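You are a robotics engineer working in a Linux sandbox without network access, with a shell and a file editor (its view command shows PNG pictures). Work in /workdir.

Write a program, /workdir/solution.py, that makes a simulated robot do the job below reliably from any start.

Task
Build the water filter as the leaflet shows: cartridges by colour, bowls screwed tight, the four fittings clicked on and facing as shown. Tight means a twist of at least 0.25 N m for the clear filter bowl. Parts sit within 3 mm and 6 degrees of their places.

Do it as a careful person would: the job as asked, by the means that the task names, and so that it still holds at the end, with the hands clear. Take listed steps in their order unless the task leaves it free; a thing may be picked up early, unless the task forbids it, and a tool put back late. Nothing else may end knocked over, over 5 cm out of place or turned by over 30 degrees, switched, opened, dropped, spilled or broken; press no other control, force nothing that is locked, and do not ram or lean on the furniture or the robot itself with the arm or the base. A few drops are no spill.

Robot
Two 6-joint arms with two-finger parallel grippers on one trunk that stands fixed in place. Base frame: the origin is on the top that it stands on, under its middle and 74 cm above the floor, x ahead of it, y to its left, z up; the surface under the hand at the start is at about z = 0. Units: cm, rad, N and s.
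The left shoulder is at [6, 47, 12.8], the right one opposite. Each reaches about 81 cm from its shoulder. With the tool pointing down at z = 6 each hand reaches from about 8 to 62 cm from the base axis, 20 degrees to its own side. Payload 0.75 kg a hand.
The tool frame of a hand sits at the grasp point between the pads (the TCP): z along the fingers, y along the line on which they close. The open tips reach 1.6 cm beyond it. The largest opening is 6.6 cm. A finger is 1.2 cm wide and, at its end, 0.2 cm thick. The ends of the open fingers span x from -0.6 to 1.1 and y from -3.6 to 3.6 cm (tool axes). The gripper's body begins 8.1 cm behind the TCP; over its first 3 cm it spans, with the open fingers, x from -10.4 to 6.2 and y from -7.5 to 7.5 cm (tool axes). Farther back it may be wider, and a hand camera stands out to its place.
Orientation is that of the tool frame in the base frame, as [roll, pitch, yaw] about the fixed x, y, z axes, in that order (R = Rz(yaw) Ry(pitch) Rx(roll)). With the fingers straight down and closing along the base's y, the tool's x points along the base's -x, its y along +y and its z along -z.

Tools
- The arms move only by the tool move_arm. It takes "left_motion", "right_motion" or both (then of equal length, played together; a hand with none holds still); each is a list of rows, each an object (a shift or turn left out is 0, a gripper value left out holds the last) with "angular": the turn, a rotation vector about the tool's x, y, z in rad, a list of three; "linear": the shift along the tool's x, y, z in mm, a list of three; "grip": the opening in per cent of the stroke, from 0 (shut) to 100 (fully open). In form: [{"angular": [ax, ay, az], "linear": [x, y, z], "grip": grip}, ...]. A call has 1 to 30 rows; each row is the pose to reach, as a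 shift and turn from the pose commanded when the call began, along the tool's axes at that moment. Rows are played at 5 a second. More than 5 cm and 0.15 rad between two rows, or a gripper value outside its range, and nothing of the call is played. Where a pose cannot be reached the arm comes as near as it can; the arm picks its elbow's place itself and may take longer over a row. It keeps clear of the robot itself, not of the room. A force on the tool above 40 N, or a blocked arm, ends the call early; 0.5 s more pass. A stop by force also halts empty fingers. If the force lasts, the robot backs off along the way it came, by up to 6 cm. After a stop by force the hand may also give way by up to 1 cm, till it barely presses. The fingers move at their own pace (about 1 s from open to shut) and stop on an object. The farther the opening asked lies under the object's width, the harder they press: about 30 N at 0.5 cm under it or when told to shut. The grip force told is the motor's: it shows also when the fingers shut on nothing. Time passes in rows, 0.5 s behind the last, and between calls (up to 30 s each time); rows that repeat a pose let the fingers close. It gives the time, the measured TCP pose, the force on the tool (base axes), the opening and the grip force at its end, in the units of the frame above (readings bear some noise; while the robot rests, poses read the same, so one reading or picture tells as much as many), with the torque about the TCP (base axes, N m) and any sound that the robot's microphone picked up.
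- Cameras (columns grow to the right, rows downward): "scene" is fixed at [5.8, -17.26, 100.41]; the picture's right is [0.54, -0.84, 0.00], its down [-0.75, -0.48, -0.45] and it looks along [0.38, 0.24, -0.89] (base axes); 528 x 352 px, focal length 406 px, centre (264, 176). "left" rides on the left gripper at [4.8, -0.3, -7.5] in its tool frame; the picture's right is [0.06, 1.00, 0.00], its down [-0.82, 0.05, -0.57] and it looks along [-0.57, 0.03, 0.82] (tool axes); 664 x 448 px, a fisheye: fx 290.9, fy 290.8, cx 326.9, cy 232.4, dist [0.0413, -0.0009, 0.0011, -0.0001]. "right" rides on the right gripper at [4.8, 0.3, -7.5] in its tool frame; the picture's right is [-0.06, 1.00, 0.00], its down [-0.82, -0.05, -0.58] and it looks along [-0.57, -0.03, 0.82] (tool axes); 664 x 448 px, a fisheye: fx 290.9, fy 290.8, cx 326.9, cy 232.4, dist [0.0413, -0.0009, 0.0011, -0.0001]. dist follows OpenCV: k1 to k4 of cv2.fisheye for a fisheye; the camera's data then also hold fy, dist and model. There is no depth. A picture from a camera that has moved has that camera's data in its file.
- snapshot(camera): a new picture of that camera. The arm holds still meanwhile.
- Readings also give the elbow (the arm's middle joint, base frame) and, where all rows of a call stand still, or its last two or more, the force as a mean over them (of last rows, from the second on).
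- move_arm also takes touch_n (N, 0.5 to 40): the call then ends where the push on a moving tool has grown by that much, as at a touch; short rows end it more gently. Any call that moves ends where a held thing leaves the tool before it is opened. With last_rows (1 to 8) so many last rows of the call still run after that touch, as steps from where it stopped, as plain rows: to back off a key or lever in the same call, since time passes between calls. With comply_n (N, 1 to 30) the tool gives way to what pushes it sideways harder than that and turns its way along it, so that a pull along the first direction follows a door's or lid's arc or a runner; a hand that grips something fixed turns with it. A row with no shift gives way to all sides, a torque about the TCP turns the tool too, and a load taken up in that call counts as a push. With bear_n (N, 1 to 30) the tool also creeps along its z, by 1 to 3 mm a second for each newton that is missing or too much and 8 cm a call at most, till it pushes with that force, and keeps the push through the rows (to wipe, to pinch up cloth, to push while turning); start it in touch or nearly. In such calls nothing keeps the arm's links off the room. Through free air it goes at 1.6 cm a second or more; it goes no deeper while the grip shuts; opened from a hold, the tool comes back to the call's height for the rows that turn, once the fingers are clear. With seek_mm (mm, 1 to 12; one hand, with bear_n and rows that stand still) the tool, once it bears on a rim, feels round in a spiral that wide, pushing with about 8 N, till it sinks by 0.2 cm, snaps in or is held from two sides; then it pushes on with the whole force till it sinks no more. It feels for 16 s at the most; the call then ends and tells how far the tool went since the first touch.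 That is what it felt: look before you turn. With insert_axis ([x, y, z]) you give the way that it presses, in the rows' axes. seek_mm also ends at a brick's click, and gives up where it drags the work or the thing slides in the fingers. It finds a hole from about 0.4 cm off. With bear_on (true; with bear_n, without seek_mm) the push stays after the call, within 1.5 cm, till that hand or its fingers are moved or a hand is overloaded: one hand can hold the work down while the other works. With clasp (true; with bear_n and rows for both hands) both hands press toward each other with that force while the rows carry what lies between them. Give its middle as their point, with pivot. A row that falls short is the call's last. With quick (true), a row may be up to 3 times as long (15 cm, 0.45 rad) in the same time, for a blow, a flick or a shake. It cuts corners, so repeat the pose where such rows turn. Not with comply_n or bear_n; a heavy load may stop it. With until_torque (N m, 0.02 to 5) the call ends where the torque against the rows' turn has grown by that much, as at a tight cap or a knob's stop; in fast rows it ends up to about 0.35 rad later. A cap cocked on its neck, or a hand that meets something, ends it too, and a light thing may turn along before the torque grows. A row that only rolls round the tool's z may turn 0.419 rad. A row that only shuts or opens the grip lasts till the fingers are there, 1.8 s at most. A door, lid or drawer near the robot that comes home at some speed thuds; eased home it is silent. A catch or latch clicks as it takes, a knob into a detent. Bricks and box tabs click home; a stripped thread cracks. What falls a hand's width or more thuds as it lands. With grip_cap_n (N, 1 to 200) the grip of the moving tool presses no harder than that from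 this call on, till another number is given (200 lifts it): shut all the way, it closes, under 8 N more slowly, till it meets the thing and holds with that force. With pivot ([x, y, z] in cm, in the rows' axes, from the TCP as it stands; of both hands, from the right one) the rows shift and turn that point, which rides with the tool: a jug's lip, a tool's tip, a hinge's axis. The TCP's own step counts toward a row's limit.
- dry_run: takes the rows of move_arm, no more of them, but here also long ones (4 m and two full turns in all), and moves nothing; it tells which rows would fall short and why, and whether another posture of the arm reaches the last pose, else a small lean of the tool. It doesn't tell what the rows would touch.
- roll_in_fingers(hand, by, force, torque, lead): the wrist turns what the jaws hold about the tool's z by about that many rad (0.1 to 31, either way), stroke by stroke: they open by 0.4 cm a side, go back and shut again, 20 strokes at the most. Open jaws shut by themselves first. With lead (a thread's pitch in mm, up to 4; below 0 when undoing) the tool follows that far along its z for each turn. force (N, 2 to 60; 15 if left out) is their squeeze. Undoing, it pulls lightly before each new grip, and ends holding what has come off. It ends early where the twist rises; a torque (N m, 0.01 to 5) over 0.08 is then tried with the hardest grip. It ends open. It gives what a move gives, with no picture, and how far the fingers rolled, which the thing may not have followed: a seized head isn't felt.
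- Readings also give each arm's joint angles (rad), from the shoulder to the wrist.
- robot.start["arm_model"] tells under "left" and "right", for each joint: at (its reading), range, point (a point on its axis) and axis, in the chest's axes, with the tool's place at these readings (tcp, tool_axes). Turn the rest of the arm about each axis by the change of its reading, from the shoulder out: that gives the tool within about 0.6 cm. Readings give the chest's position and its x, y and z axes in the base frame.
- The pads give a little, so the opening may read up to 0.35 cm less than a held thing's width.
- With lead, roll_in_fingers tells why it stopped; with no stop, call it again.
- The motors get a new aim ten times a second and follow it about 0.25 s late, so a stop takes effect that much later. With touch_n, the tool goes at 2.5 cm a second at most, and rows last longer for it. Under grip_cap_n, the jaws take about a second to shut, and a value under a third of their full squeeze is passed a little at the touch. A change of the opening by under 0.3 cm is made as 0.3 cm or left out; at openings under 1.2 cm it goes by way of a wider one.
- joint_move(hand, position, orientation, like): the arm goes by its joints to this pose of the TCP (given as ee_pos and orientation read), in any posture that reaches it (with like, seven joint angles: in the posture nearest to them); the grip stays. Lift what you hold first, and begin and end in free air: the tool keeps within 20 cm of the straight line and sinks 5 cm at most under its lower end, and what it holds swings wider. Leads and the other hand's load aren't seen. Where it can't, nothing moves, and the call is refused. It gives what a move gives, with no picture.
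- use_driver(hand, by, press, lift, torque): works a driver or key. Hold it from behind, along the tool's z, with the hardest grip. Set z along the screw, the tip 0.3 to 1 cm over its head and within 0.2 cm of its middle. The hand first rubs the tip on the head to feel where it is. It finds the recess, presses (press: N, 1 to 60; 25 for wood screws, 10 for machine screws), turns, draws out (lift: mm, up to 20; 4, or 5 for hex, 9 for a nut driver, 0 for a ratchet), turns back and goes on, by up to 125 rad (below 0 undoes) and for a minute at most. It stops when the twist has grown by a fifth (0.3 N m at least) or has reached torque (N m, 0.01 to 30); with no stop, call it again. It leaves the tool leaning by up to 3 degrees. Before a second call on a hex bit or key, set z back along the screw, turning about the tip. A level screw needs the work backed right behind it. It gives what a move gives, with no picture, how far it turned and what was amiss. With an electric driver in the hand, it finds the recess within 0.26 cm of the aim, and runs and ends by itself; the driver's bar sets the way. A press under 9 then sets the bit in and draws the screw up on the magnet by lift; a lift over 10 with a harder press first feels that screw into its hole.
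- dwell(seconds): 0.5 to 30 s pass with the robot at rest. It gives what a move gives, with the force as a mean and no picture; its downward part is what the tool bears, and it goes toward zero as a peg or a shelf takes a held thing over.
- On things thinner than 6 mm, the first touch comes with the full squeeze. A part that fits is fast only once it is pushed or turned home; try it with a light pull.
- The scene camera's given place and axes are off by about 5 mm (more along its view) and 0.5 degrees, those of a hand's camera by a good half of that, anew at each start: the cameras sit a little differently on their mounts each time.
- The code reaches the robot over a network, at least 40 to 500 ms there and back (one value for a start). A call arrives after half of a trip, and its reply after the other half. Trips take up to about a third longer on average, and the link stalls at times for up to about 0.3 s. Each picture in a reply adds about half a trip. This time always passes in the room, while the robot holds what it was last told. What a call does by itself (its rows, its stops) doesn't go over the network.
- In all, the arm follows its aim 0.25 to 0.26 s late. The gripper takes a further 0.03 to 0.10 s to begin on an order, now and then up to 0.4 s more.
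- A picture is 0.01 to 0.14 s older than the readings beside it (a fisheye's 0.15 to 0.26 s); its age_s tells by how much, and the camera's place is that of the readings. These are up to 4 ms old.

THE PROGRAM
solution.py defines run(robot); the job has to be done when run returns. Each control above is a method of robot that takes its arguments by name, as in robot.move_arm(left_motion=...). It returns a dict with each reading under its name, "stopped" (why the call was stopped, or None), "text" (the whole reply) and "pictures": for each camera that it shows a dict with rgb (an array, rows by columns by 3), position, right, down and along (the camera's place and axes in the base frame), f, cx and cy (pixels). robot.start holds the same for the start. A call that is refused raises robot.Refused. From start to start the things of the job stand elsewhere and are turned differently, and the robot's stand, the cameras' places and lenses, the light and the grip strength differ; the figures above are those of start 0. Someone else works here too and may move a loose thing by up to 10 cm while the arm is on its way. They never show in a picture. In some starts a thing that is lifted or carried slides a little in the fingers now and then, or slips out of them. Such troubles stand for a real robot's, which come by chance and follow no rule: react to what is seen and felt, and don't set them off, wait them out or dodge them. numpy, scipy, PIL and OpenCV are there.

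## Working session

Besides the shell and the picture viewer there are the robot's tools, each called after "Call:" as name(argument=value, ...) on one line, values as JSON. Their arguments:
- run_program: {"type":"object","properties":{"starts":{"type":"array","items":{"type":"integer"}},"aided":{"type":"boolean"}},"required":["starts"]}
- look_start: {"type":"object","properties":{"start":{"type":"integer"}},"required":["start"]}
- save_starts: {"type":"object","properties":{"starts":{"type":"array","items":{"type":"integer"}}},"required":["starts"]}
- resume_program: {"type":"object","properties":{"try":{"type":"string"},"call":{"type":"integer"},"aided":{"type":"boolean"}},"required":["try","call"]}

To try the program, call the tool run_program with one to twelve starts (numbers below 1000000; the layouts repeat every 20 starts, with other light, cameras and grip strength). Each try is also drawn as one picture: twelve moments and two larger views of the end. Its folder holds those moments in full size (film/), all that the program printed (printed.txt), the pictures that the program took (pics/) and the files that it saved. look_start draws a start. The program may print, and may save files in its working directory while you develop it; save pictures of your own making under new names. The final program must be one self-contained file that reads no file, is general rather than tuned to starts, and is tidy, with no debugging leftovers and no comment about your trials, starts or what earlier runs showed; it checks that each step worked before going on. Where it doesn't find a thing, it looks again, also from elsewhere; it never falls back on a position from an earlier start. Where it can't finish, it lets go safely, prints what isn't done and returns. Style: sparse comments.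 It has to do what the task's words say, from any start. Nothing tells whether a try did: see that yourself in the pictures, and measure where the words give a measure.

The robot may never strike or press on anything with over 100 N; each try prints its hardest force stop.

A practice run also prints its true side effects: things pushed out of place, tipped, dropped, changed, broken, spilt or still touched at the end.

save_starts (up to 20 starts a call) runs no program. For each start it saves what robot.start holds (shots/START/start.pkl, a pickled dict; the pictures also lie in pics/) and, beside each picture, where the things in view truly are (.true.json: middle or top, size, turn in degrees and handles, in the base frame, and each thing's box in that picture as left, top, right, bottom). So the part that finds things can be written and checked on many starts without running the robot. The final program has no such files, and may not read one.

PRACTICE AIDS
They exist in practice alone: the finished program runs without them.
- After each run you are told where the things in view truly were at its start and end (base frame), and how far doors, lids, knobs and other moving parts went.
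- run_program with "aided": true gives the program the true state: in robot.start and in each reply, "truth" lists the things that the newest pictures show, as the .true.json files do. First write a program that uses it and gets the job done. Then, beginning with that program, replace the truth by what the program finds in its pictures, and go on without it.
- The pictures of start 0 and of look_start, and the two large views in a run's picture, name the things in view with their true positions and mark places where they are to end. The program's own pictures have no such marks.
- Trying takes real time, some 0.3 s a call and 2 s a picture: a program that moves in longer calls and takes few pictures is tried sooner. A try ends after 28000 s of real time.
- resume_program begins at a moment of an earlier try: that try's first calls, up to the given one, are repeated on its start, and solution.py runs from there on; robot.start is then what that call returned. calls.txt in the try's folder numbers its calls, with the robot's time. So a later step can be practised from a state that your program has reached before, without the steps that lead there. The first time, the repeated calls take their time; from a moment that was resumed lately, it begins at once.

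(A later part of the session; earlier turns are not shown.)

```bash
cd /workdir; ls; ls src dev; wc -l src/*
```

```text
dev
pics
runs
shots
solution.py
src
start0
v
dev:
build.py
campose.py
ck.py
data.py
full.py
harness.py
kin0.py
lg.sh
lib0.py
mont.py
plot.py
regress.py
shape.py
show.py
vis.py
x1.py
x2.py
x_hyst.py
x_prep.py
xl.py

src:
a_geom.py
b_vision.py
c_parts.py
d_chain.py
e_arm.py
f_bench.py
g_job.py
h_hands.py
i_job.py
   65 src/a_geom.py
  324 src/b_vision.py
  146 src/c_parts.py
   48 src/d_chain.py
  216 src/e_arm.py
  182 src/f_bench.py
  125 src/g_job.py
  150 src/h_hands.py
  198 src/i_job.py
 1454 total
```

```bash
cd /workdir; cat src/a_*.py src/b_vision.py
```

```text
import cv2
import numpy as np
from scipy.spatial import ConvexHull
from scipy.spatial.transform import Rotation

X, Y, Z = np.eye(3)


def turn(w):
    return cv2.Rodrigues(np.array(w, float))[0]


def turn_of(R):
    return Rotation.from_matrix(R).as_rotvec()


def frame(p=(0, 0, 0), R=np.eye(3)):
    T = np.eye(4)
    T[:3, :3], T[:3, 3] = R, p
    return T


def inv(T):
    return frame(-T[:3, :3].T @ T[:3, 3], T[:3, :3].T)


def carry(T, P):
    return np.asarray(P, float) @ T[:3, :3].T + T[:3, 3]


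def twist(x, about=(0, 0, 0)):
    """Shift x[:3] and turn x[3:6] about a point."""
    R = turn(x[3:6])
    return frame(x[:3] + about - R @ about, R)


def unit(v):
    return v / (np.linalg.norm(v, axis=-1, keepdims=True) + 1e-12)


def norm(v):
    return float(np.linalg.norm(v))


def gap(T, goal):
    """The shift and turn from one pose to another, in the axes they are given in."""
    return np.r_[goal[:3, 3] - T[:3, 3], turn_of(goal[:3, :3] @ T[:3, :3].T)]


def upright(p, yaw=0.0):
    return frame(p, turn(Z * yaw))


def pointing(heading, lean):
    """The tool's axes with the fingers down, leaning toward a heading with the camera beneath."""
    return turn(Z * heading) @ turn(-Y * lean) @ np.diag([-1.0, 1, -1])


def heading_of(T):
    """Where a part or a hand faces, in degrees, going by its y axis."""
    return float(np.degrees(np.arctan2(-T[0, 1], T[1, 1])))


def tilt_of(T):
    return float(np.degrees(np.arccos(np.clip(T[2, 2], -1, 1))))


class Solid:
    """A convex piece of one colour."""

    def __init__(self, points, colour=None, weight=1.0):
        hull = ConvexHull(points)
        self.colour, self.weight = colour, weight
        self.points = hull.points[hull.vertices]
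        self.centre = (self.points.min(0) + self.points.max(0)) / 2
        self.radius = np.linalg.norm(self.points - self.centre, axis=1).max()
        self.planes, face = np.unique(hull.equations.round(6), axis=0, return_inverse=True)
        face = face.ravel()
        f, k = np.nonzero(face[:, None] < face[hull.neighbors])
        self.faces = np.c_[face[f], face[hull.neighbors[f, k]]]
        self.a = hull.points[hull.simplices[f, (k + 1) % 3]]
        self.b = hull.points[hull.simplices[f, (k + 2) % 3]]

    def outline(self, eye, step):
        """Points on the silhouette, `step` radians apart, with their outward normals."""
        front = self.planes[:, :3] @ eye + self.planes[:, 3] > 0
        rim = front[self.faces[:, 0]] != front[self.faces[:, 1]]
        a, b = self.a[rim], self.b[rim]
        n = np.cross(a - eye, b - eye)
        span = np.arctan2(np.linalg.norm(n, axis=1), np.sum((a - eye) * (b - eye), axis=1))
        n = unit(n) * np.sign(n @ (eye - self.centre))[:, None]
        run = np.cumsum(span)
        at = np.arange(step / 2, span.sum(), max(step, span.sum() / 160))
        i = np.searchsorted(run, at)
        return b[i] + (a[i] - b[i]) * ((run[i] - at) / span[i])[:, None], n[i]

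    def hit(self, eye, rays):
        """Distance along each ray at which it enters the piece."""
        depth = np.full(len(rays), np.inf)
        to = self.centre - eye
        near = np.nonzero(to @ to - np.maximum(rays @ to, 0) ** 2 < self.radius ** 2)[0]
        slope = rays[near] @ self.planes[:, :3].T + 1e-12
        t = -(self.planes[:, :3] @ eye + self.planes[:, 3]) / slope
        enter = np.where(slope < 0, t, 0).max(1)
        through = enter < np.where(slope > 0, t, np.inf).min(1)
        depth[near[through]] = enter[through]
        return depth


def lathe(profile, colour=None, at=(0, 0, 0), axis=Z, weight=1.0, sides=32):
    """A convex solid of revolution from (radius, height) pairs."""
    u = unit(np.cross(axis, X if abs(axis[0]) < 0.9 else Y))
    a = np.arange(sides)[:, None] * 2 * np.pi / sides
    circle = np.cos(a) * u + np.sin(a) * np.cross(axis, u)
    return Solid(np.vstack([circle * r + axis * h + at for r, h in profile]), colour, weight)


def block(low, high, colour=None, bevel=0.0, weight=1.0):
    """A box; a bevel rounds its edges."""
    signs = np.array([[x, y, z] for x in (-1, 1) for y in (-1, 1) for z in (-1, 1)])
    middle, half = np.add(low, high) / 2, np.subtract(high, low) / 2 - bevel
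    ball = unit(np.array([[x, y, z] for x in (0, 1) for y in (0, 1) for z in (0, 1)][1:], float))
    return Solid(np.vstack([middle + s * (half + bevel * ball) for s in signs]), colour, weight)


class Tube:
    """A round bar along a path."""

    def __init__(self, path, radius, colour, weight=1.0):
        run = np.r_[0, np.cumsum(np.linalg.norm(np.diff(path, axis=0), axis=1))]
        at = np.arange(0, run[-1], radius / 2)
        self.path = np.array([np.interp(at, run, c) for c in np.transpose(path)]).T
        self.along = unit(np.gradient(self.path, axis=0))
        self.radius, self.colour, self.weight = radius, colour, weight
        self.points = np.vstack([self.path[::4] + side * radius * axis for axis in (X, Y, Z) for side in (1, -1)])

    def outline(self, eye, step):
        stride = max(1, round(2 * step * norm(self.path[0] - eye) / self.radius))
        path = self.path[::stride]
        across = unit(np.cross(self.along[::stride], path - eye))
        back = self.radius * (eye - path) / np.sum((eye - path) ** 2, axis=1, keepdims=True)
        n = unit(np.vstack([back + across, back - across]))
        return np.vstack([path, path]) + self.radius * n, n

    def hit(self, eye, rays):
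        to = self.path - eye
        ahead = rays @ to.T
        inside = self.radius ** 2 - np.sum(to ** 2, axis=1) + ahead ** 2
        return np.where((inside > 0) & (ahead > 0), ahead - np.sqrt(np.abs(inside)), np.inf).min(1)


COLOURS = {
    'red': (lambda r, g, b: r - np.maximum(g, b), 0.5),
    'blue': (lambda r, g, b: b - r, 0.45),
    'band': (lambda r, g, b: b - r, 0.2),
    'yellow': (lambda r, g, b: (r + g) / 2 - b, 0.35),
    'green': (lambda r, g, b: g - r, 0.25),
    'dark': (lambda r, g, b: -np.maximum(np.maximum(r, g), b), None),
    'mirror': (lambda r, g, b: -g, None),
    'white': (lambda r, g, b: 1.5 * np.minimum(np.minimum(r, g), b), None),
    'glass': (lambda r, g, b: 2 * (b - r), None),
    'grey': (lambda r, g, b: 5 * (r + b - 2 * g), None),
    'chrome': (lambda r, g, b: g + b, None),
}
FAINT = {'glass': 1.5, 'grey': 1.0, 'chrome': 2.5}  # for these, any contrast counts as an edge


class View:
    """A picture with its camera; `read` is the camera's pose as the robot tells it."""

    def __init__(self, picture):
        self.rgb = np.asarray(picture['rgb'], np.float32)
        self.size = np.array(self.rgb.shape[1::-1])
        axes = np.array([picture[k] for k in ('right', 'down', 'along')], float).T
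        self.read = frame(picture['position'], Rotation.from_matrix(axes).as_matrix())
        self.f = np.array([picture['f'], picture.get('fy', picture['f'])])
        self.c = np.array([picture['cx'], picture['cy']]) - 0.5
        self.dist = picture.get('dist')
        self.fisheye = picture.get('model') == 'fisheye'
        self.slopes = {}

    def bend(self, angle):
        if not self.fisheye:
            return np.tan(np.minimum(angle, 1.5))
        return angle * np.polyval(np.r_[self.dist[::-1], 1], angle ** 2)

    def pixel(self, P):
        off = np.hypot(P[..., 0], P[..., 1]) + 1e-12
        return P[..., :2] * (self.bend(np.arctan2(off, P[..., 2])) / off)[..., None] * self.f + self.c

    def ray(self, uv):
        xy = (np.asarray(uv, float) - self.c) / self.f
        table = np.linspace(0, 1.5, 600)
        angle = np.interp(np.linalg.norm(xy, axis=-1), self.bend(table), table)[..., None]
        return np.concatenate([unit(xy) * np.sin(angle), np.cos(angle)], axis=-1)

    def inside(self, uv, margin=4):
        ok = np.all((uv > margin) & (uv < self.size - 1 - margin), axis=-1)
        return ok & (np.linalg.norm(uv - self.c, axis=-1) < self.size[0] / 2 - 8) if self.fisheye else ok

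    def sample(self, uv):
        uv = uv.astype(np.float32)
        return cv2.remap(self.rgb, uv[..., 0], uv[..., 1], cv2.INTER_LINEAR, borderMode=cv2.BORDER_REPLICATE)

    def shade(self, colour, rgb=None):
        """How much each pixel is of a colour."""
        rgb = np.log((self.rgb if rgb is None else rgb) + 12)
        return COLOURS[colour][0](rgb[..., 0], rgb[..., 1], rgb[..., 2])

    def slope(self, colour):
        """The blurred gradient of a colour."""
        if colour not in self.slopes:
            shade, least = self.shade(colour), COLOURS[colour][1]
            shade = cv2.GaussianBlur(np.clip(shade, 0.3 * least, 1.5 * least) if least else shade, (0, 0), 1.8)
            self.slopes[colour] = np.dstack([cv2.Sobel(shade, cv2.CV_32F, *d) for d in ((1, 0), (0, 1))])
        return self.slopes[colour]


def first_hit(scene, rays):
    """For rays of the camera: the depth and colour of the first piece of the scene they meet."""
    depth, colour = np.full(len(rays), np.inf), np.full(len(rays), '', object)
    for pieces, T in scene:
        eye, local = inv(T)[:3, 3], rays @ T[:3, :3]
        for piece in pieces:
            d = piece.hit(eye, local)
            nearer = d < depth
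            depth[nearer], colour[nearer] = d[nearer], piece.colour
    return depth, colour


class Edges:
    """The visible outline of a model at pose T in the camera's frame."""

    def __init__(self, view, pieces, T, others=(), spacing=3.0):
        self.view = view
        eye = inv(T)[:3, 3]
        found = [(*p.outline(eye, spacing / view.f[0]), i) for i, p in enumerate(pieces) if p.colour and p.weight]
        P, N = np.vstack([f[0] for f in found]), np.vstack([f[1] for f in found])
        index = np.concatenate([np.full(len(f[0]), f[2]) for f in found])
        colour = np.array([p.colour for p in pieces], object)[index]
        Pc, Nc = carry(T, P), N @ T[:3, :3].T
        uv, depth = view.pixel(Pc), np.linalg.norm(Pc, axis=1)
        scene = [(pieces, T), *others]
        _, colour_in = first_hit(scene, unit(unit(Pc) - 2 * Nc / view.f[0]))
        depth_on, _ = first_hit(scene, unit(unit(Pc) + 0.3 * Nc / view.f[0]))
        depth_out, colour_out = first_hit(scene, unit(unit(Pc) + 3 * Nc / view.f[0]))
        seen = view.inside(uv) & (colour_in == colour) & (colour_out != colour) & (depth_on > depth - 0.05)
        seen &= (depth_out > depth) | (np.not_equal(colour_out, None) & (depth_out > depth - 0.5))
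        seen &= (colour != 'glass') | (colour_out != 'band')
        along = view.pixel(Pc + 0.01 * unit(np.cross(Pc, Nc))) - uv
        normal = unit(along[:, ::-1] * [1, -1])
        normal *= np.sign(np.sum(normal * (view.pixel(Pc + 0.01 * Nc) - uv), axis=1))[:, None]
        self.P, self.uv, self.normal = P[seen], uv[seen], normal[seen]
        self.colour, self.index = colour[seen], index[seen]
        self.weight = np.array([p.weight for p in pieces])[self.index]

    def response(self, uv, reach):
        """Strength of an edge of the right kind at whole pixels along each normal."""
        steps = np.arange(-reach - 2, reach + 3)
        line = uv[:, None] + steps[:, None] * self.normal[:, None]
        side = self.normal[:, None, ::-1] * [1, -1]
        rgb = sum(self.view.sample(line + k * side) for k in (-1, 0, 1)) / 3
        change = np.linalg.norm(rgb[:, 2:] - rgb[:, :-2], axis=2)
        score = np.zeros((len(uv), 2 * reach + 1))
        for colour in set(self.colour):
            mine = self.colour == colour
            shade, least = self.view.shade(colour, rgb[mine]), COLOURS[colour][1]
            score[mine] = shade[:, :-4] - shade[:, 4:]
            if colour == 'grey':
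                change[mine] = 0.6 * change[mine] + 70 * np.maximum(shade[:, :-2] - shade[:, 2:], 0)
            if colour in FAINT:
                light = np.log(rgb[mine] + 12)
                contrast = FAINT[colour] * np.abs(light[:, :-4] - light[:, 4:]).max(2)
                score[mine] = contrast + np.maximum(score[mine], 0) * (colour != 'chrome')
            if least:
                score[mine] *= np.clip(2 * shade[:, :-4] / least - 1, 0, 1) * np.clip(1.5 - shade[:, 4:] / np.maximum(shade[:, :-4], 0.01), 0.5, 1)
        return np.clip(score, 0, 0.6) * self.view.inside(line[:, 2:-2], 2), change

    def search(self, reach):
        """Looks along each normal for the edge; keeps its pixel and how sure it is."""
        score, change = self.response(self.uv, reach)
        left, mid, right = change[:, :-2], change[:, 1:-1], change[:, 2:]
        offset = np.arange(-reach, reach + 1)
        peak = score * (mid >= left) * (mid > right) * np.clip(mid / 12, 0, 1) * (mid / (mid.max(1, keepdims=True) + 1e-6)) ** 0.3
        i, k = np.arange(len(score)), np.argmax(peak * np.exp(-0.5 * (offset / reach) ** 2), axis=1)
        fine = 0.5 * (left[i, k] - right[i, k]) / np.minimum(left[i, k] - 2 * mid[i, k] + right[i, k], -1e-6)
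        self.found = self.uv + (offset[k] + np.clip(fine, -0.5, 0.5))[:, None] * self.normal
        self.sure = np.clip((peak[i, k] - 0.08) / 0.2, 0, 1)

    def tinted(self):
        """Where a piece that has no hue shows one."""
        hue = np.ptp(np.log(self.view.sample((self.uv - 3 * self.normal)[None])[0] + 12), axis=1)
        return (hue > 0.45) & np.isin(self.colour, ('dark', 'white', 'grey'))

    def pixels(self, T):
        return self.view.pixel(carry(T, self.P))

    def misfit(self, T):
        return np.sum((self.pixels(T) - self.found) * self.normal, axis=1)

    def support(self, uv):
        """For each of many placings of the outline: the share of it that lies on edges."""
        uv, score = uv.astype(np.float32), np.zeros(len(uv))
        for colour in set(self.colour):
            mine = self.colour == colour
            slope = cv2.remap(self.view.slope(colour), uv[:, mine, 0], uv[:, mine, 1], cv2.INTER_NEAREST)
            fall = -np.sum(slope * self.normal[mine], axis=2)
            score += np.clip(2.5 * (np.abs(fall) if colour == 'chrome' else fall), 0, 1) @ self.weight[mine]
        return score / (self.weight.sum() + 5)


class Fit:
    """Lays a model on a picture's edges.

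    place(x) is its pose in the camera's frame, for `size` unknowns x of unit spread;
    others(T) lists what else is in view when it stands at T.
    """

    def __init__(self, view, pieces, place, size, others):
        self.place = place

        def edges(spacing):
            T = place(self.x)
            return Edges(view, pieces, T, others(T), spacing)

        results = []
        for rough in (True, False):
            self.x, self.cov = np.zeros(size), np.eye(size)
            if rough:
                self.scatter(edges(5.0))
            for reach in (6, 4, 3, 2):
                outline = edges(3.0)
                if len(outline.P) < 10:
                    break
                self.refine(outline, reach)
            good = np.zeros(len(outline.P), bool)
            if len(good) >= 10:
                good = (np.abs(outline.misfit(place(self.x))) < 1.2) & (outline.sure > 0.3) & ~outline.tinted()
            count = good @ outline.weight
            results.append((count / max(outline.weight.sum(), 1), count, self.x, self.cov, outline, good))
            if results[-1][0] > 0.85:
                break
        self.share, self.count, self.x, self.cov, self.edges, self.good = max(results, key=lambda r: r[0] * r[1])

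    def slopes(self, measure):
        now = measure(self.place(self.x))
        return now, np.array([measure(self.place(self.x + 1e-3 * d)) - now for d in np.eye(len(self.x))]) / 1e-3

    def scatter(self, edges):
        """Tries many placings along the unknowns that move the outline most."""
        if len(edges.P) < 6:
            return
        uv, J = self.slopes(edges.pixels)
        ways, size, _ = np.linalg.svd(J.reshape(len(J), -1), full_matrices=False)
        ways = ways[:, size > 0.7 * np.sqrt(len(uv))]
        J, best, random = np.tensordot(ways.T, J, 1), np.zeros((1, ways.shape[1])), np.random.default_rng(0)
        for scale, count in ((1.3, 4000), (0.35, 1500), (0.12, 800)):
            tries = best[random.integers(len(best), size=count)] + scale * random.normal(size=(count, len(J)))
            tries = np.vstack([best, tries])
            score = edges.support(uv + np.tensordot(tries, J, 1)) - 0.004 * np.sum(tries ** 2, axis=1)
            best = tries[np.argsort(-score)[:20]]
        self.x = ways @ best[0]

    def refine(self, edges, reach):
        edges.search(reach)
        r, J = self.slopes(edges.misfit)
        step, least = np.zeros(len(J)), max(0.6, reach / 4)
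        for width in np.geomspace(reach, least, 6):
            w = edges.sure * edges.weight / (1 + ((r + step @ J) / width) ** 2) ** 2 / (2 * least) ** 2
            self.cov = np.linalg.inv((J * w) @ J.T + np.eye(len(J)))
            step = -self.cov @ (J @ (w * r) + self.x)
        self.x = self.x + step


def scan(view, camera, pieces, cells, size, others):
    """The best supported pose in each cell of a level grid, the best first."""
    found = []
    for cell in cells:
        T = inv(camera) @ cell
        if not view.inside(view.pixel(T[:3, 3]), 0):
            continue
        edges = Edges(view, pieces, T, others, spacing=4.0)
        if len(edges.P) < 12:
            continue
        steps = np.linspace(-size / 2, size / 2, int(size * view.f[0] / norm(T[:3, 3]) / 3) + 2)
        shifts = np.array([[x, y, 0] for x in steps for y in steps])
        score = edges.support(view.pixel(carry(T, edges.P) + (shifts @ camera[:3, :3])[:, None]))
        found.append((score.max(), frame(shifts[score.argmax()]) @ cell))
    return sorted(found, key=lambda f: -f[0])
```

```bash
cd /workdir; cat src/c_parts.py src/d_*.py
```

```text
class Grip:
    """Where a part is taken: the pads close on `width` at `point`, and the tips go `dip` beyond it.

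    The hand comes from one of the `sides`; with one of the `leans` it can take the part straight to its seat.
    """

    def __init__(self, point, width, dip, sides=range(-180, 180, 10), leans=range(0, 51, 5), wall=0.0):
        self.point, self.width, self.dip, self.sides, self.leans = np.array(point, float), width, dip, sides, leans
        self.wall = wall  # how far to the side of the point the pads close
        self.opening = min(STROKE, width + (1.3 if wall else 1.8))
        self.pieces, self.play = None, np.array([1, 0.4, 1, 0.12, 0.3, 0.12])  # how it shows and shifts in the fingers

    def hand(self, side, lean):
        """The hand's pose in the part's frame."""
        R, slant = pointing(np.radians(side), np.radians(lean)), np.radians(min(abs(lean), 50))
        depth = max(1.55 - (self.dip - 0.5 * np.sin(slant)) / np.cos(slant), 0.3)
        return frame(self.point - R @ [0.25 + 0.13 * depth, -self.wall, depth], R)


class Kind:
    """A sort of part. Its frame stands under its middle, with x away from the robot when it is fitted."""

    def __init__(self, name, pieces, posts, grips=(), ups=(Z,), rest=frame(), stand=(), mouth=1.3,
                 faces=False, squeeze=200, pushes=(6,), clarity=0.55):
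        self.name, self.pieces, self.grips, self.faces = name, pieces, grips, faces
        self.posts = np.array(posts, float)  # upright cylinders round it: x, y, radius, top
        self.stand = np.array(stand, float).reshape(-1, 4)  # the same for what it rests on in the kit
        self.rest = rest  # how it stands in the kit
        self.ups = unit(np.array(ups, float))  # the directions that can point up when it has fallen
        self.mouth = mouth  # how high over its seat it meets what takes it
        self.squeeze, self.pushes = squeeze, pushes  # the forces with which it is held and pushed on
        self.clarity = clarity  # the share of its outline that has to be seen
        self.points = np.vstack([piece.points for piece in pieces])
        self.middle = (self.points.min(0) + self.points.max(0)) / 2
        self.top = self.points[:, 2].max()

    def heights(self, T):
        z = carry(T, self.points)[:, 2]
        return z.min(), z.max()

    def laid(self, R, spot):
        """Its pose when it is turned by R and touches down with its middle over a spot."""
        return frame(spot - R @ self.middle * [1, 1, 0] - Z * self.heights(frame(R=R))[0], R)

    def falls(self):
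        """The ways in which it can lie."""
        for up in self.ups:
            R = turn(unit(np.cross(up, Z) + 1e-6 * Y) * np.arccos(up[2]))
            count = 1 if abs(up[2]) == 1 and not self.faces else 18
            yield from (turn(Z * 2 * np.pi * k / count) @ R for k in range(count))


def cartridge(colour, name):
    return Kind(name + ' cartridge', [
        lathe([(1.84, 0), (1.84, 0.62)], 'white', weight=0.3),
        lathe([(1.8, 0.62), (1.8, 7.2)], colour),
        lathe([(1.84, 7.2), (1.84, 7.8)], 'white'),
        lathe([(0.6, 7.8), (0.6, 7.81)], 'dark'),
    ], [(0, 0, 1.85, 7.8)], [Grip((0, 0, 6.2), 3.62, 1.5)], (Z, X), mouth=1.9, pushes=(6, 12, 20, 28))


STROKE = 6.6
CIRCLE = np.array([[np.cos(a), np.sin(a), 0] for a in np.linspace(0, 2 * np.pi, 49)])
ARCH = CIRCLE[:25, [0, 2, 1]]
NECK = np.vstack([2.2 * Z, 2.33 * ARCH[:13] + [-2.33, 0, 8.12], 1.35 * ARCH[12:] + [-3.84, 0, 9.1], [-5.19, 0, 8]])
PEG = [(0, 0, 0.45, 1.3)]
FRONT, FLANK, ANY_LEAN = (0, 180), (-90, 90), range(-50, 51, 5)

RING = Kind('seal ring', [
    Tube(2.62 * CIRCLE + 0.24 * Z, 0.24, 'red'),
], [(0, 0, 2.9, 0.5)], [Grip((0, 0, 0.24), 0.48, 0.7, wall=2.62)], rest=frame(0.74 * Z), mouth=1.45, squeeze=10,
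    stand=[(x, y, 0.3, 0.74) for x in np.linspace(-2.8, 2.8, 12) for y in (-0.8, 0.8)])
CARTRIDGES = {'yellow': cartridge('yellow', 'yellow'), 'dark': cartridge('dark', 'black'), 'green': cartridge('green', 'green')}
PLUG = Kind('end plug', [
    lathe([(0.45, 0), (0.55, 0.2), (0.55, 1.04)], 'blue', weight=0.3),
    lathe([(1.49, 1.04), (1.49, 1.32), (1.41, 1.4)], 'blue'),
    lathe([(0.79, 1.4), (0.79, 2.3), (0.69, 2.4)], 'blue'),
], [(0, 0, 1.5, 2.4)], [Grip((0, 0, 2.0), 1.58, 0.5), Grip((0, 0, 1.2), 2.98, 0.8, leans=())],
    (Z, (0.74, 0, 0.67), (0.82, 0, -0.57), -Z), frame(0.1 * Z), [(0, 0, 1, 1.14)], 1.1, pushes=(6, 12, 20, 28))
BOWL = Kind('bowl', [
    lathe([(2.9, 0), (2.9, 2.0)], 'band', sides=48),
    lathe([(2.75, 2.0), (2.7, 9.03), (2.4, 9.51), (1.7, 9.72)], 'glass', sides=48),
], [(0, 0, 2.9, 9.6)], [Grip((0, 0, 8.0), 5.4, 1.3, leans=range(0, 36, 5))], (Z, X, -Z), mouth=9.5)
ELBOW = Kind('inlet elbow', [
    lathe([(0.98, 0), (0.98, 2.92), (0.7, 3.2)], 'grey'),
    lathe([(0.8, 0), (0.8, 2.6)], 'grey', 2.4 * Z, Y),
    lathe([(0.64, 2.6), (0.64, 2.9)], 'blue', 2.4 * Z, Y),
], [(0, 0, 1, 3.2), (0, 2.0, 0.9, 3.2)], [Grip((0, 0.8, 2.4), 3.6, 1.2, FRONT, ANY_LEAN)],
    (Z, X, -X), stand=PEG, faces=True)
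GAUGE = Kind('gauge', [
    lathe([(0.98, 0), (0.98, 2.1)], 'dark'),
    lathe([(1.56, 0.81), (1.69, 0.68), (1.69, -0.66), (1.56, -0.79)], 'dark', 3.7 * Z, X),
    lathe([(1.49, -0.79), (1.49, -0.84)], 'white', 3.7 * Z, X),
], [(0, 0.8, 1, 5.4), (0, -0.8, 1, 5.4)],
    [Grip((0, 0, 3.7), 3.38, 1.2, FRONT, ANY_LEAN), Grip((0, 0, 3.7), 1.65, 1.2, FLANK, ())],
    (Z, X, -X, (0, 1, 0.2), (0, -1, 0.2)), stand=PEG, faces=True)
LEVER = Kind('lever', [
    lathe([(0.975, 0), (0.975, 2.14)], 'red'),
    block((-3.4, -0.49, 2.0), (0.9, 0.49, 3.0), 'red', 0.29),
], [(0, 0, 1, 3), (-2.4, 0, 1, 3)],
    [Grip((0, 0, 1.5), 1.95, 1.0, FRONT, ANY_LEAN), Grip((-1.22, 0, 2.5), 4.33, 0.8, FLANK, ())],
    (Z, (0.14, 1, 0), (0.14, -1, 0), -Z), stand=PEG, faces=True)
SPOUT = Kind('spout', [
    lathe([(0.98, 0), (0.98, 2.1)]),
    lathe([(0.91, 2.1), (0.91, 2.2)], 'mirror', weight=3),  # its shoulder mirrors the gripper
    Tube(NECK, 0.47, 'chrome'),
], [(0, 0, 1, 11), (-2.6, 0, 1, 11), (-5.2, 0, 1, 11)],
    [Grip((0, 0, 3.75), 0.94, 1.3, (180,), (-5, -10, -15, 0)), Grip((0, 0, 4.5), 0.94, 0.8, FLANK, ())],
    (Y, -Y), frame(0.1 * Z, turn((0.015, -0.097, -0.05))), PEG, faces=True, pushes=(3,), clarity=0.45)
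SPOUT.grips[0].pieces = [*SPOUT.pieces[:2], Tube(NECK, 0.47, None)]
SPOUT.grips[0].play = np.array([1, 0.15, 0.3, 0.01, 0.01, 0.01])

SLAB = 2.6
SOCKETS = [np.array([2.4, y, SLAB]) for y in (8.6, 0, -8.6)]
PINS = {kind: np.array([-4.41, y, SLAB]) for kind, y in ((ELBOW, 11.6), (GAUGE, 4.3), (LEVER, -4.3), (SPOUT, -11.6))}
BASE = Kind('base', [
    block((-6.4, -13.8, 0.25), (6.4, 13.8, SLAB), 'white', 0.35, 0.5),
    *[block(s + [-5.007, -1.293, -0.01], s + [-3.313, 1.293, 0.01], c) for s, c in zip(SOCKETS, CARTRIDGES)],
    *[lathe([(0.487, 0), (0.487, 1.08), (0.365, 1.29)], 'yellow', p) for p in PINS.values()],
    *[lathe([(2.3, 0), (2.3, 1.4)], 'white', s, weight=0) for s in SOCKETS],
    *[lathe([(1.94, 1.415), (1.94, 1.425)], 'dark', s, weight=0.4) for s in SOCKETS],
], [(x, y, 3.4, SLAB) for x in (-3.5, 3.5) for y in np.linspace(-11, 11, 6)]
    + [(*s[:2], 2.3, SLAB + 1.9) for s in SOCKETS] + [(*p[:2], 0.5, SLAB + 1.3) for p in PINS.values()])

STEPS = [
    *[(RING, frame(SOCKETS[k]), f'socket {k + 1}') for k in (2, 1, 0)],
    *[(list(CARTRIDGES.values())[k], frame(SOCKETS[k]), f'socket {k + 1}') for k in (2, 1, 0)],
    *[(PLUG, frame(SOCKETS[k] + 6.82 * Z), f'cartridge {k + 1}') for k in (2, 1, 0)],
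    *[(BOWL, frame(SOCKETS[k] + 0.4 * Z), f'socket {k + 1}') for k in (0, 1, 2)],
    *[(kind, frame(PINS[kind]), 'its pin') for kind in (GAUGE, ELBOW, LEVER, SPOUT)],
]

FINGER = [
    (np.array([[0.945, 0.03, 1.552], [0.915, 0.18, 1.5], [-0.049, -0.007, 1.465], [1.692, 2.073, -2.5],
               [-1.47, 0.381, -2.5], [2.0, 0.15, -2.5], [-1.17, 1.2, -2.5]]), 'dark'),
    (np.array([[2.3, 0.1, -2.2], [2.0, 2.2, -2.2], [-1.5, 0.25, -2.2], [3.4, 0.1, -5.2], [-2.8, 0.55, -5.4],
               [3.4, 2.6, -5.2], [2.2, 2.6, -8], [-2.8, 0.55, -8], [-2.8, 2.6, -8], [2.2, 0.5, -8]]), None),
]
HOUSING = np.array([(x, y, -8.1) for x in (-2.2, 2.2) for y in np.linspace(-7.5, 7.5, 9)]
                   + [(x, y, z) for x, z in ((6.2, -8.3), (5.2, -7.2)) for y in (-1, 1)]
                   + [(x, y, z) for x, z in ((-10.4, -12), (-8.8, -10.5), (-6, -11), (-3.5, -9.3), (2.6, -12), (2.6, -16))
                      for y in (-2.4, 0, 2.4)])


def fingers(opening):
    return [Solid((points + Y * opening / 2) * [1, side, 1], colour) for side in (1, -1) for points, colour in FINGER]
JOINTS = [0, 1, 3, 4, 5, 6]
ARM_SCALE = np.array([1, 1, 1, 20, 20, 20])


class Chain:
    """The geometry of one arm."""

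    def __init__(self, start, side):
        model = start['arm_model'][side]
        chest = frame(start['chest position'], Rotation.from_matrix(np.transpose(start['chest axes'])).as_matrix())
        self.at, self.range = np.array(model['at'])[JOINTS], np.array(model['range'])[JOINTS]
        self.point = carry(chest, np.array(model['point'])[JOINTS])
        self.axis = unit(np.array(model['axis'])[JOINTS] @ chest[:3, :3].T)
        self.tool = chest @ frame(model['tcp'], Rotation.from_matrix(np.transpose(model['tool_axes'])).as_matrix())
        self.shoulder = self.point[1]

    def links(self, q):
        R, t, points, axes = np.eye(3), np.zeros(3), [], []
        for axis, point, angle in zip(self.axis, self.point, q - self.at):
            points.append(R @ point + t)
            axes.append(R @ axis)
            R = R @ turn(axis * angle)
            t = points[-1] - R @ point
        return frame(t, R) @ self.tool, np.array(points), np.array(axes)

    def pose(self, q):
        return self.links(q)[0]

    def jacobian(self, q):
        T, points, axes = self.links(q)
        return T, np.vstack([np.cross(axes, T[:3, 3] - points).T, axes.T])

    def solve(self, goal, q):
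        """The joint angles near q that come closest to a pose, and by how much they miss it."""
        for _ in range(60):
            T, J = self.jacobian(q)
            miss, J = ARM_SCALE * gap(T, goal), ARM_SCALE[:, None] * J
            if norm(miss) < 1e-3:
                break
            step = np.linalg.solve(J.T @ J + 0.2 * np.eye(6), J.T @ miss)
            q = np.clip(q + step * min(1, 0.4 / np.abs(step).max()), *self.range.T)
        return q, norm(miss)

    def load(self, q):
        """About what the arm's weight asks of the shoulder and the elbow, in N m."""
        T, p, axes = self.links(q)
        middles = np.array([0.25 * p[1] + 0.75 * p[2], (p[2] + p[4]) / 2, 0.55 * p[4] + 0.45 * T[:3, 3]])
        return np.array([np.sum(np.cross(middles[k - 1:] - p[k], -0.077 * Z) @ axes[k]) for k in (1, 2)])
```

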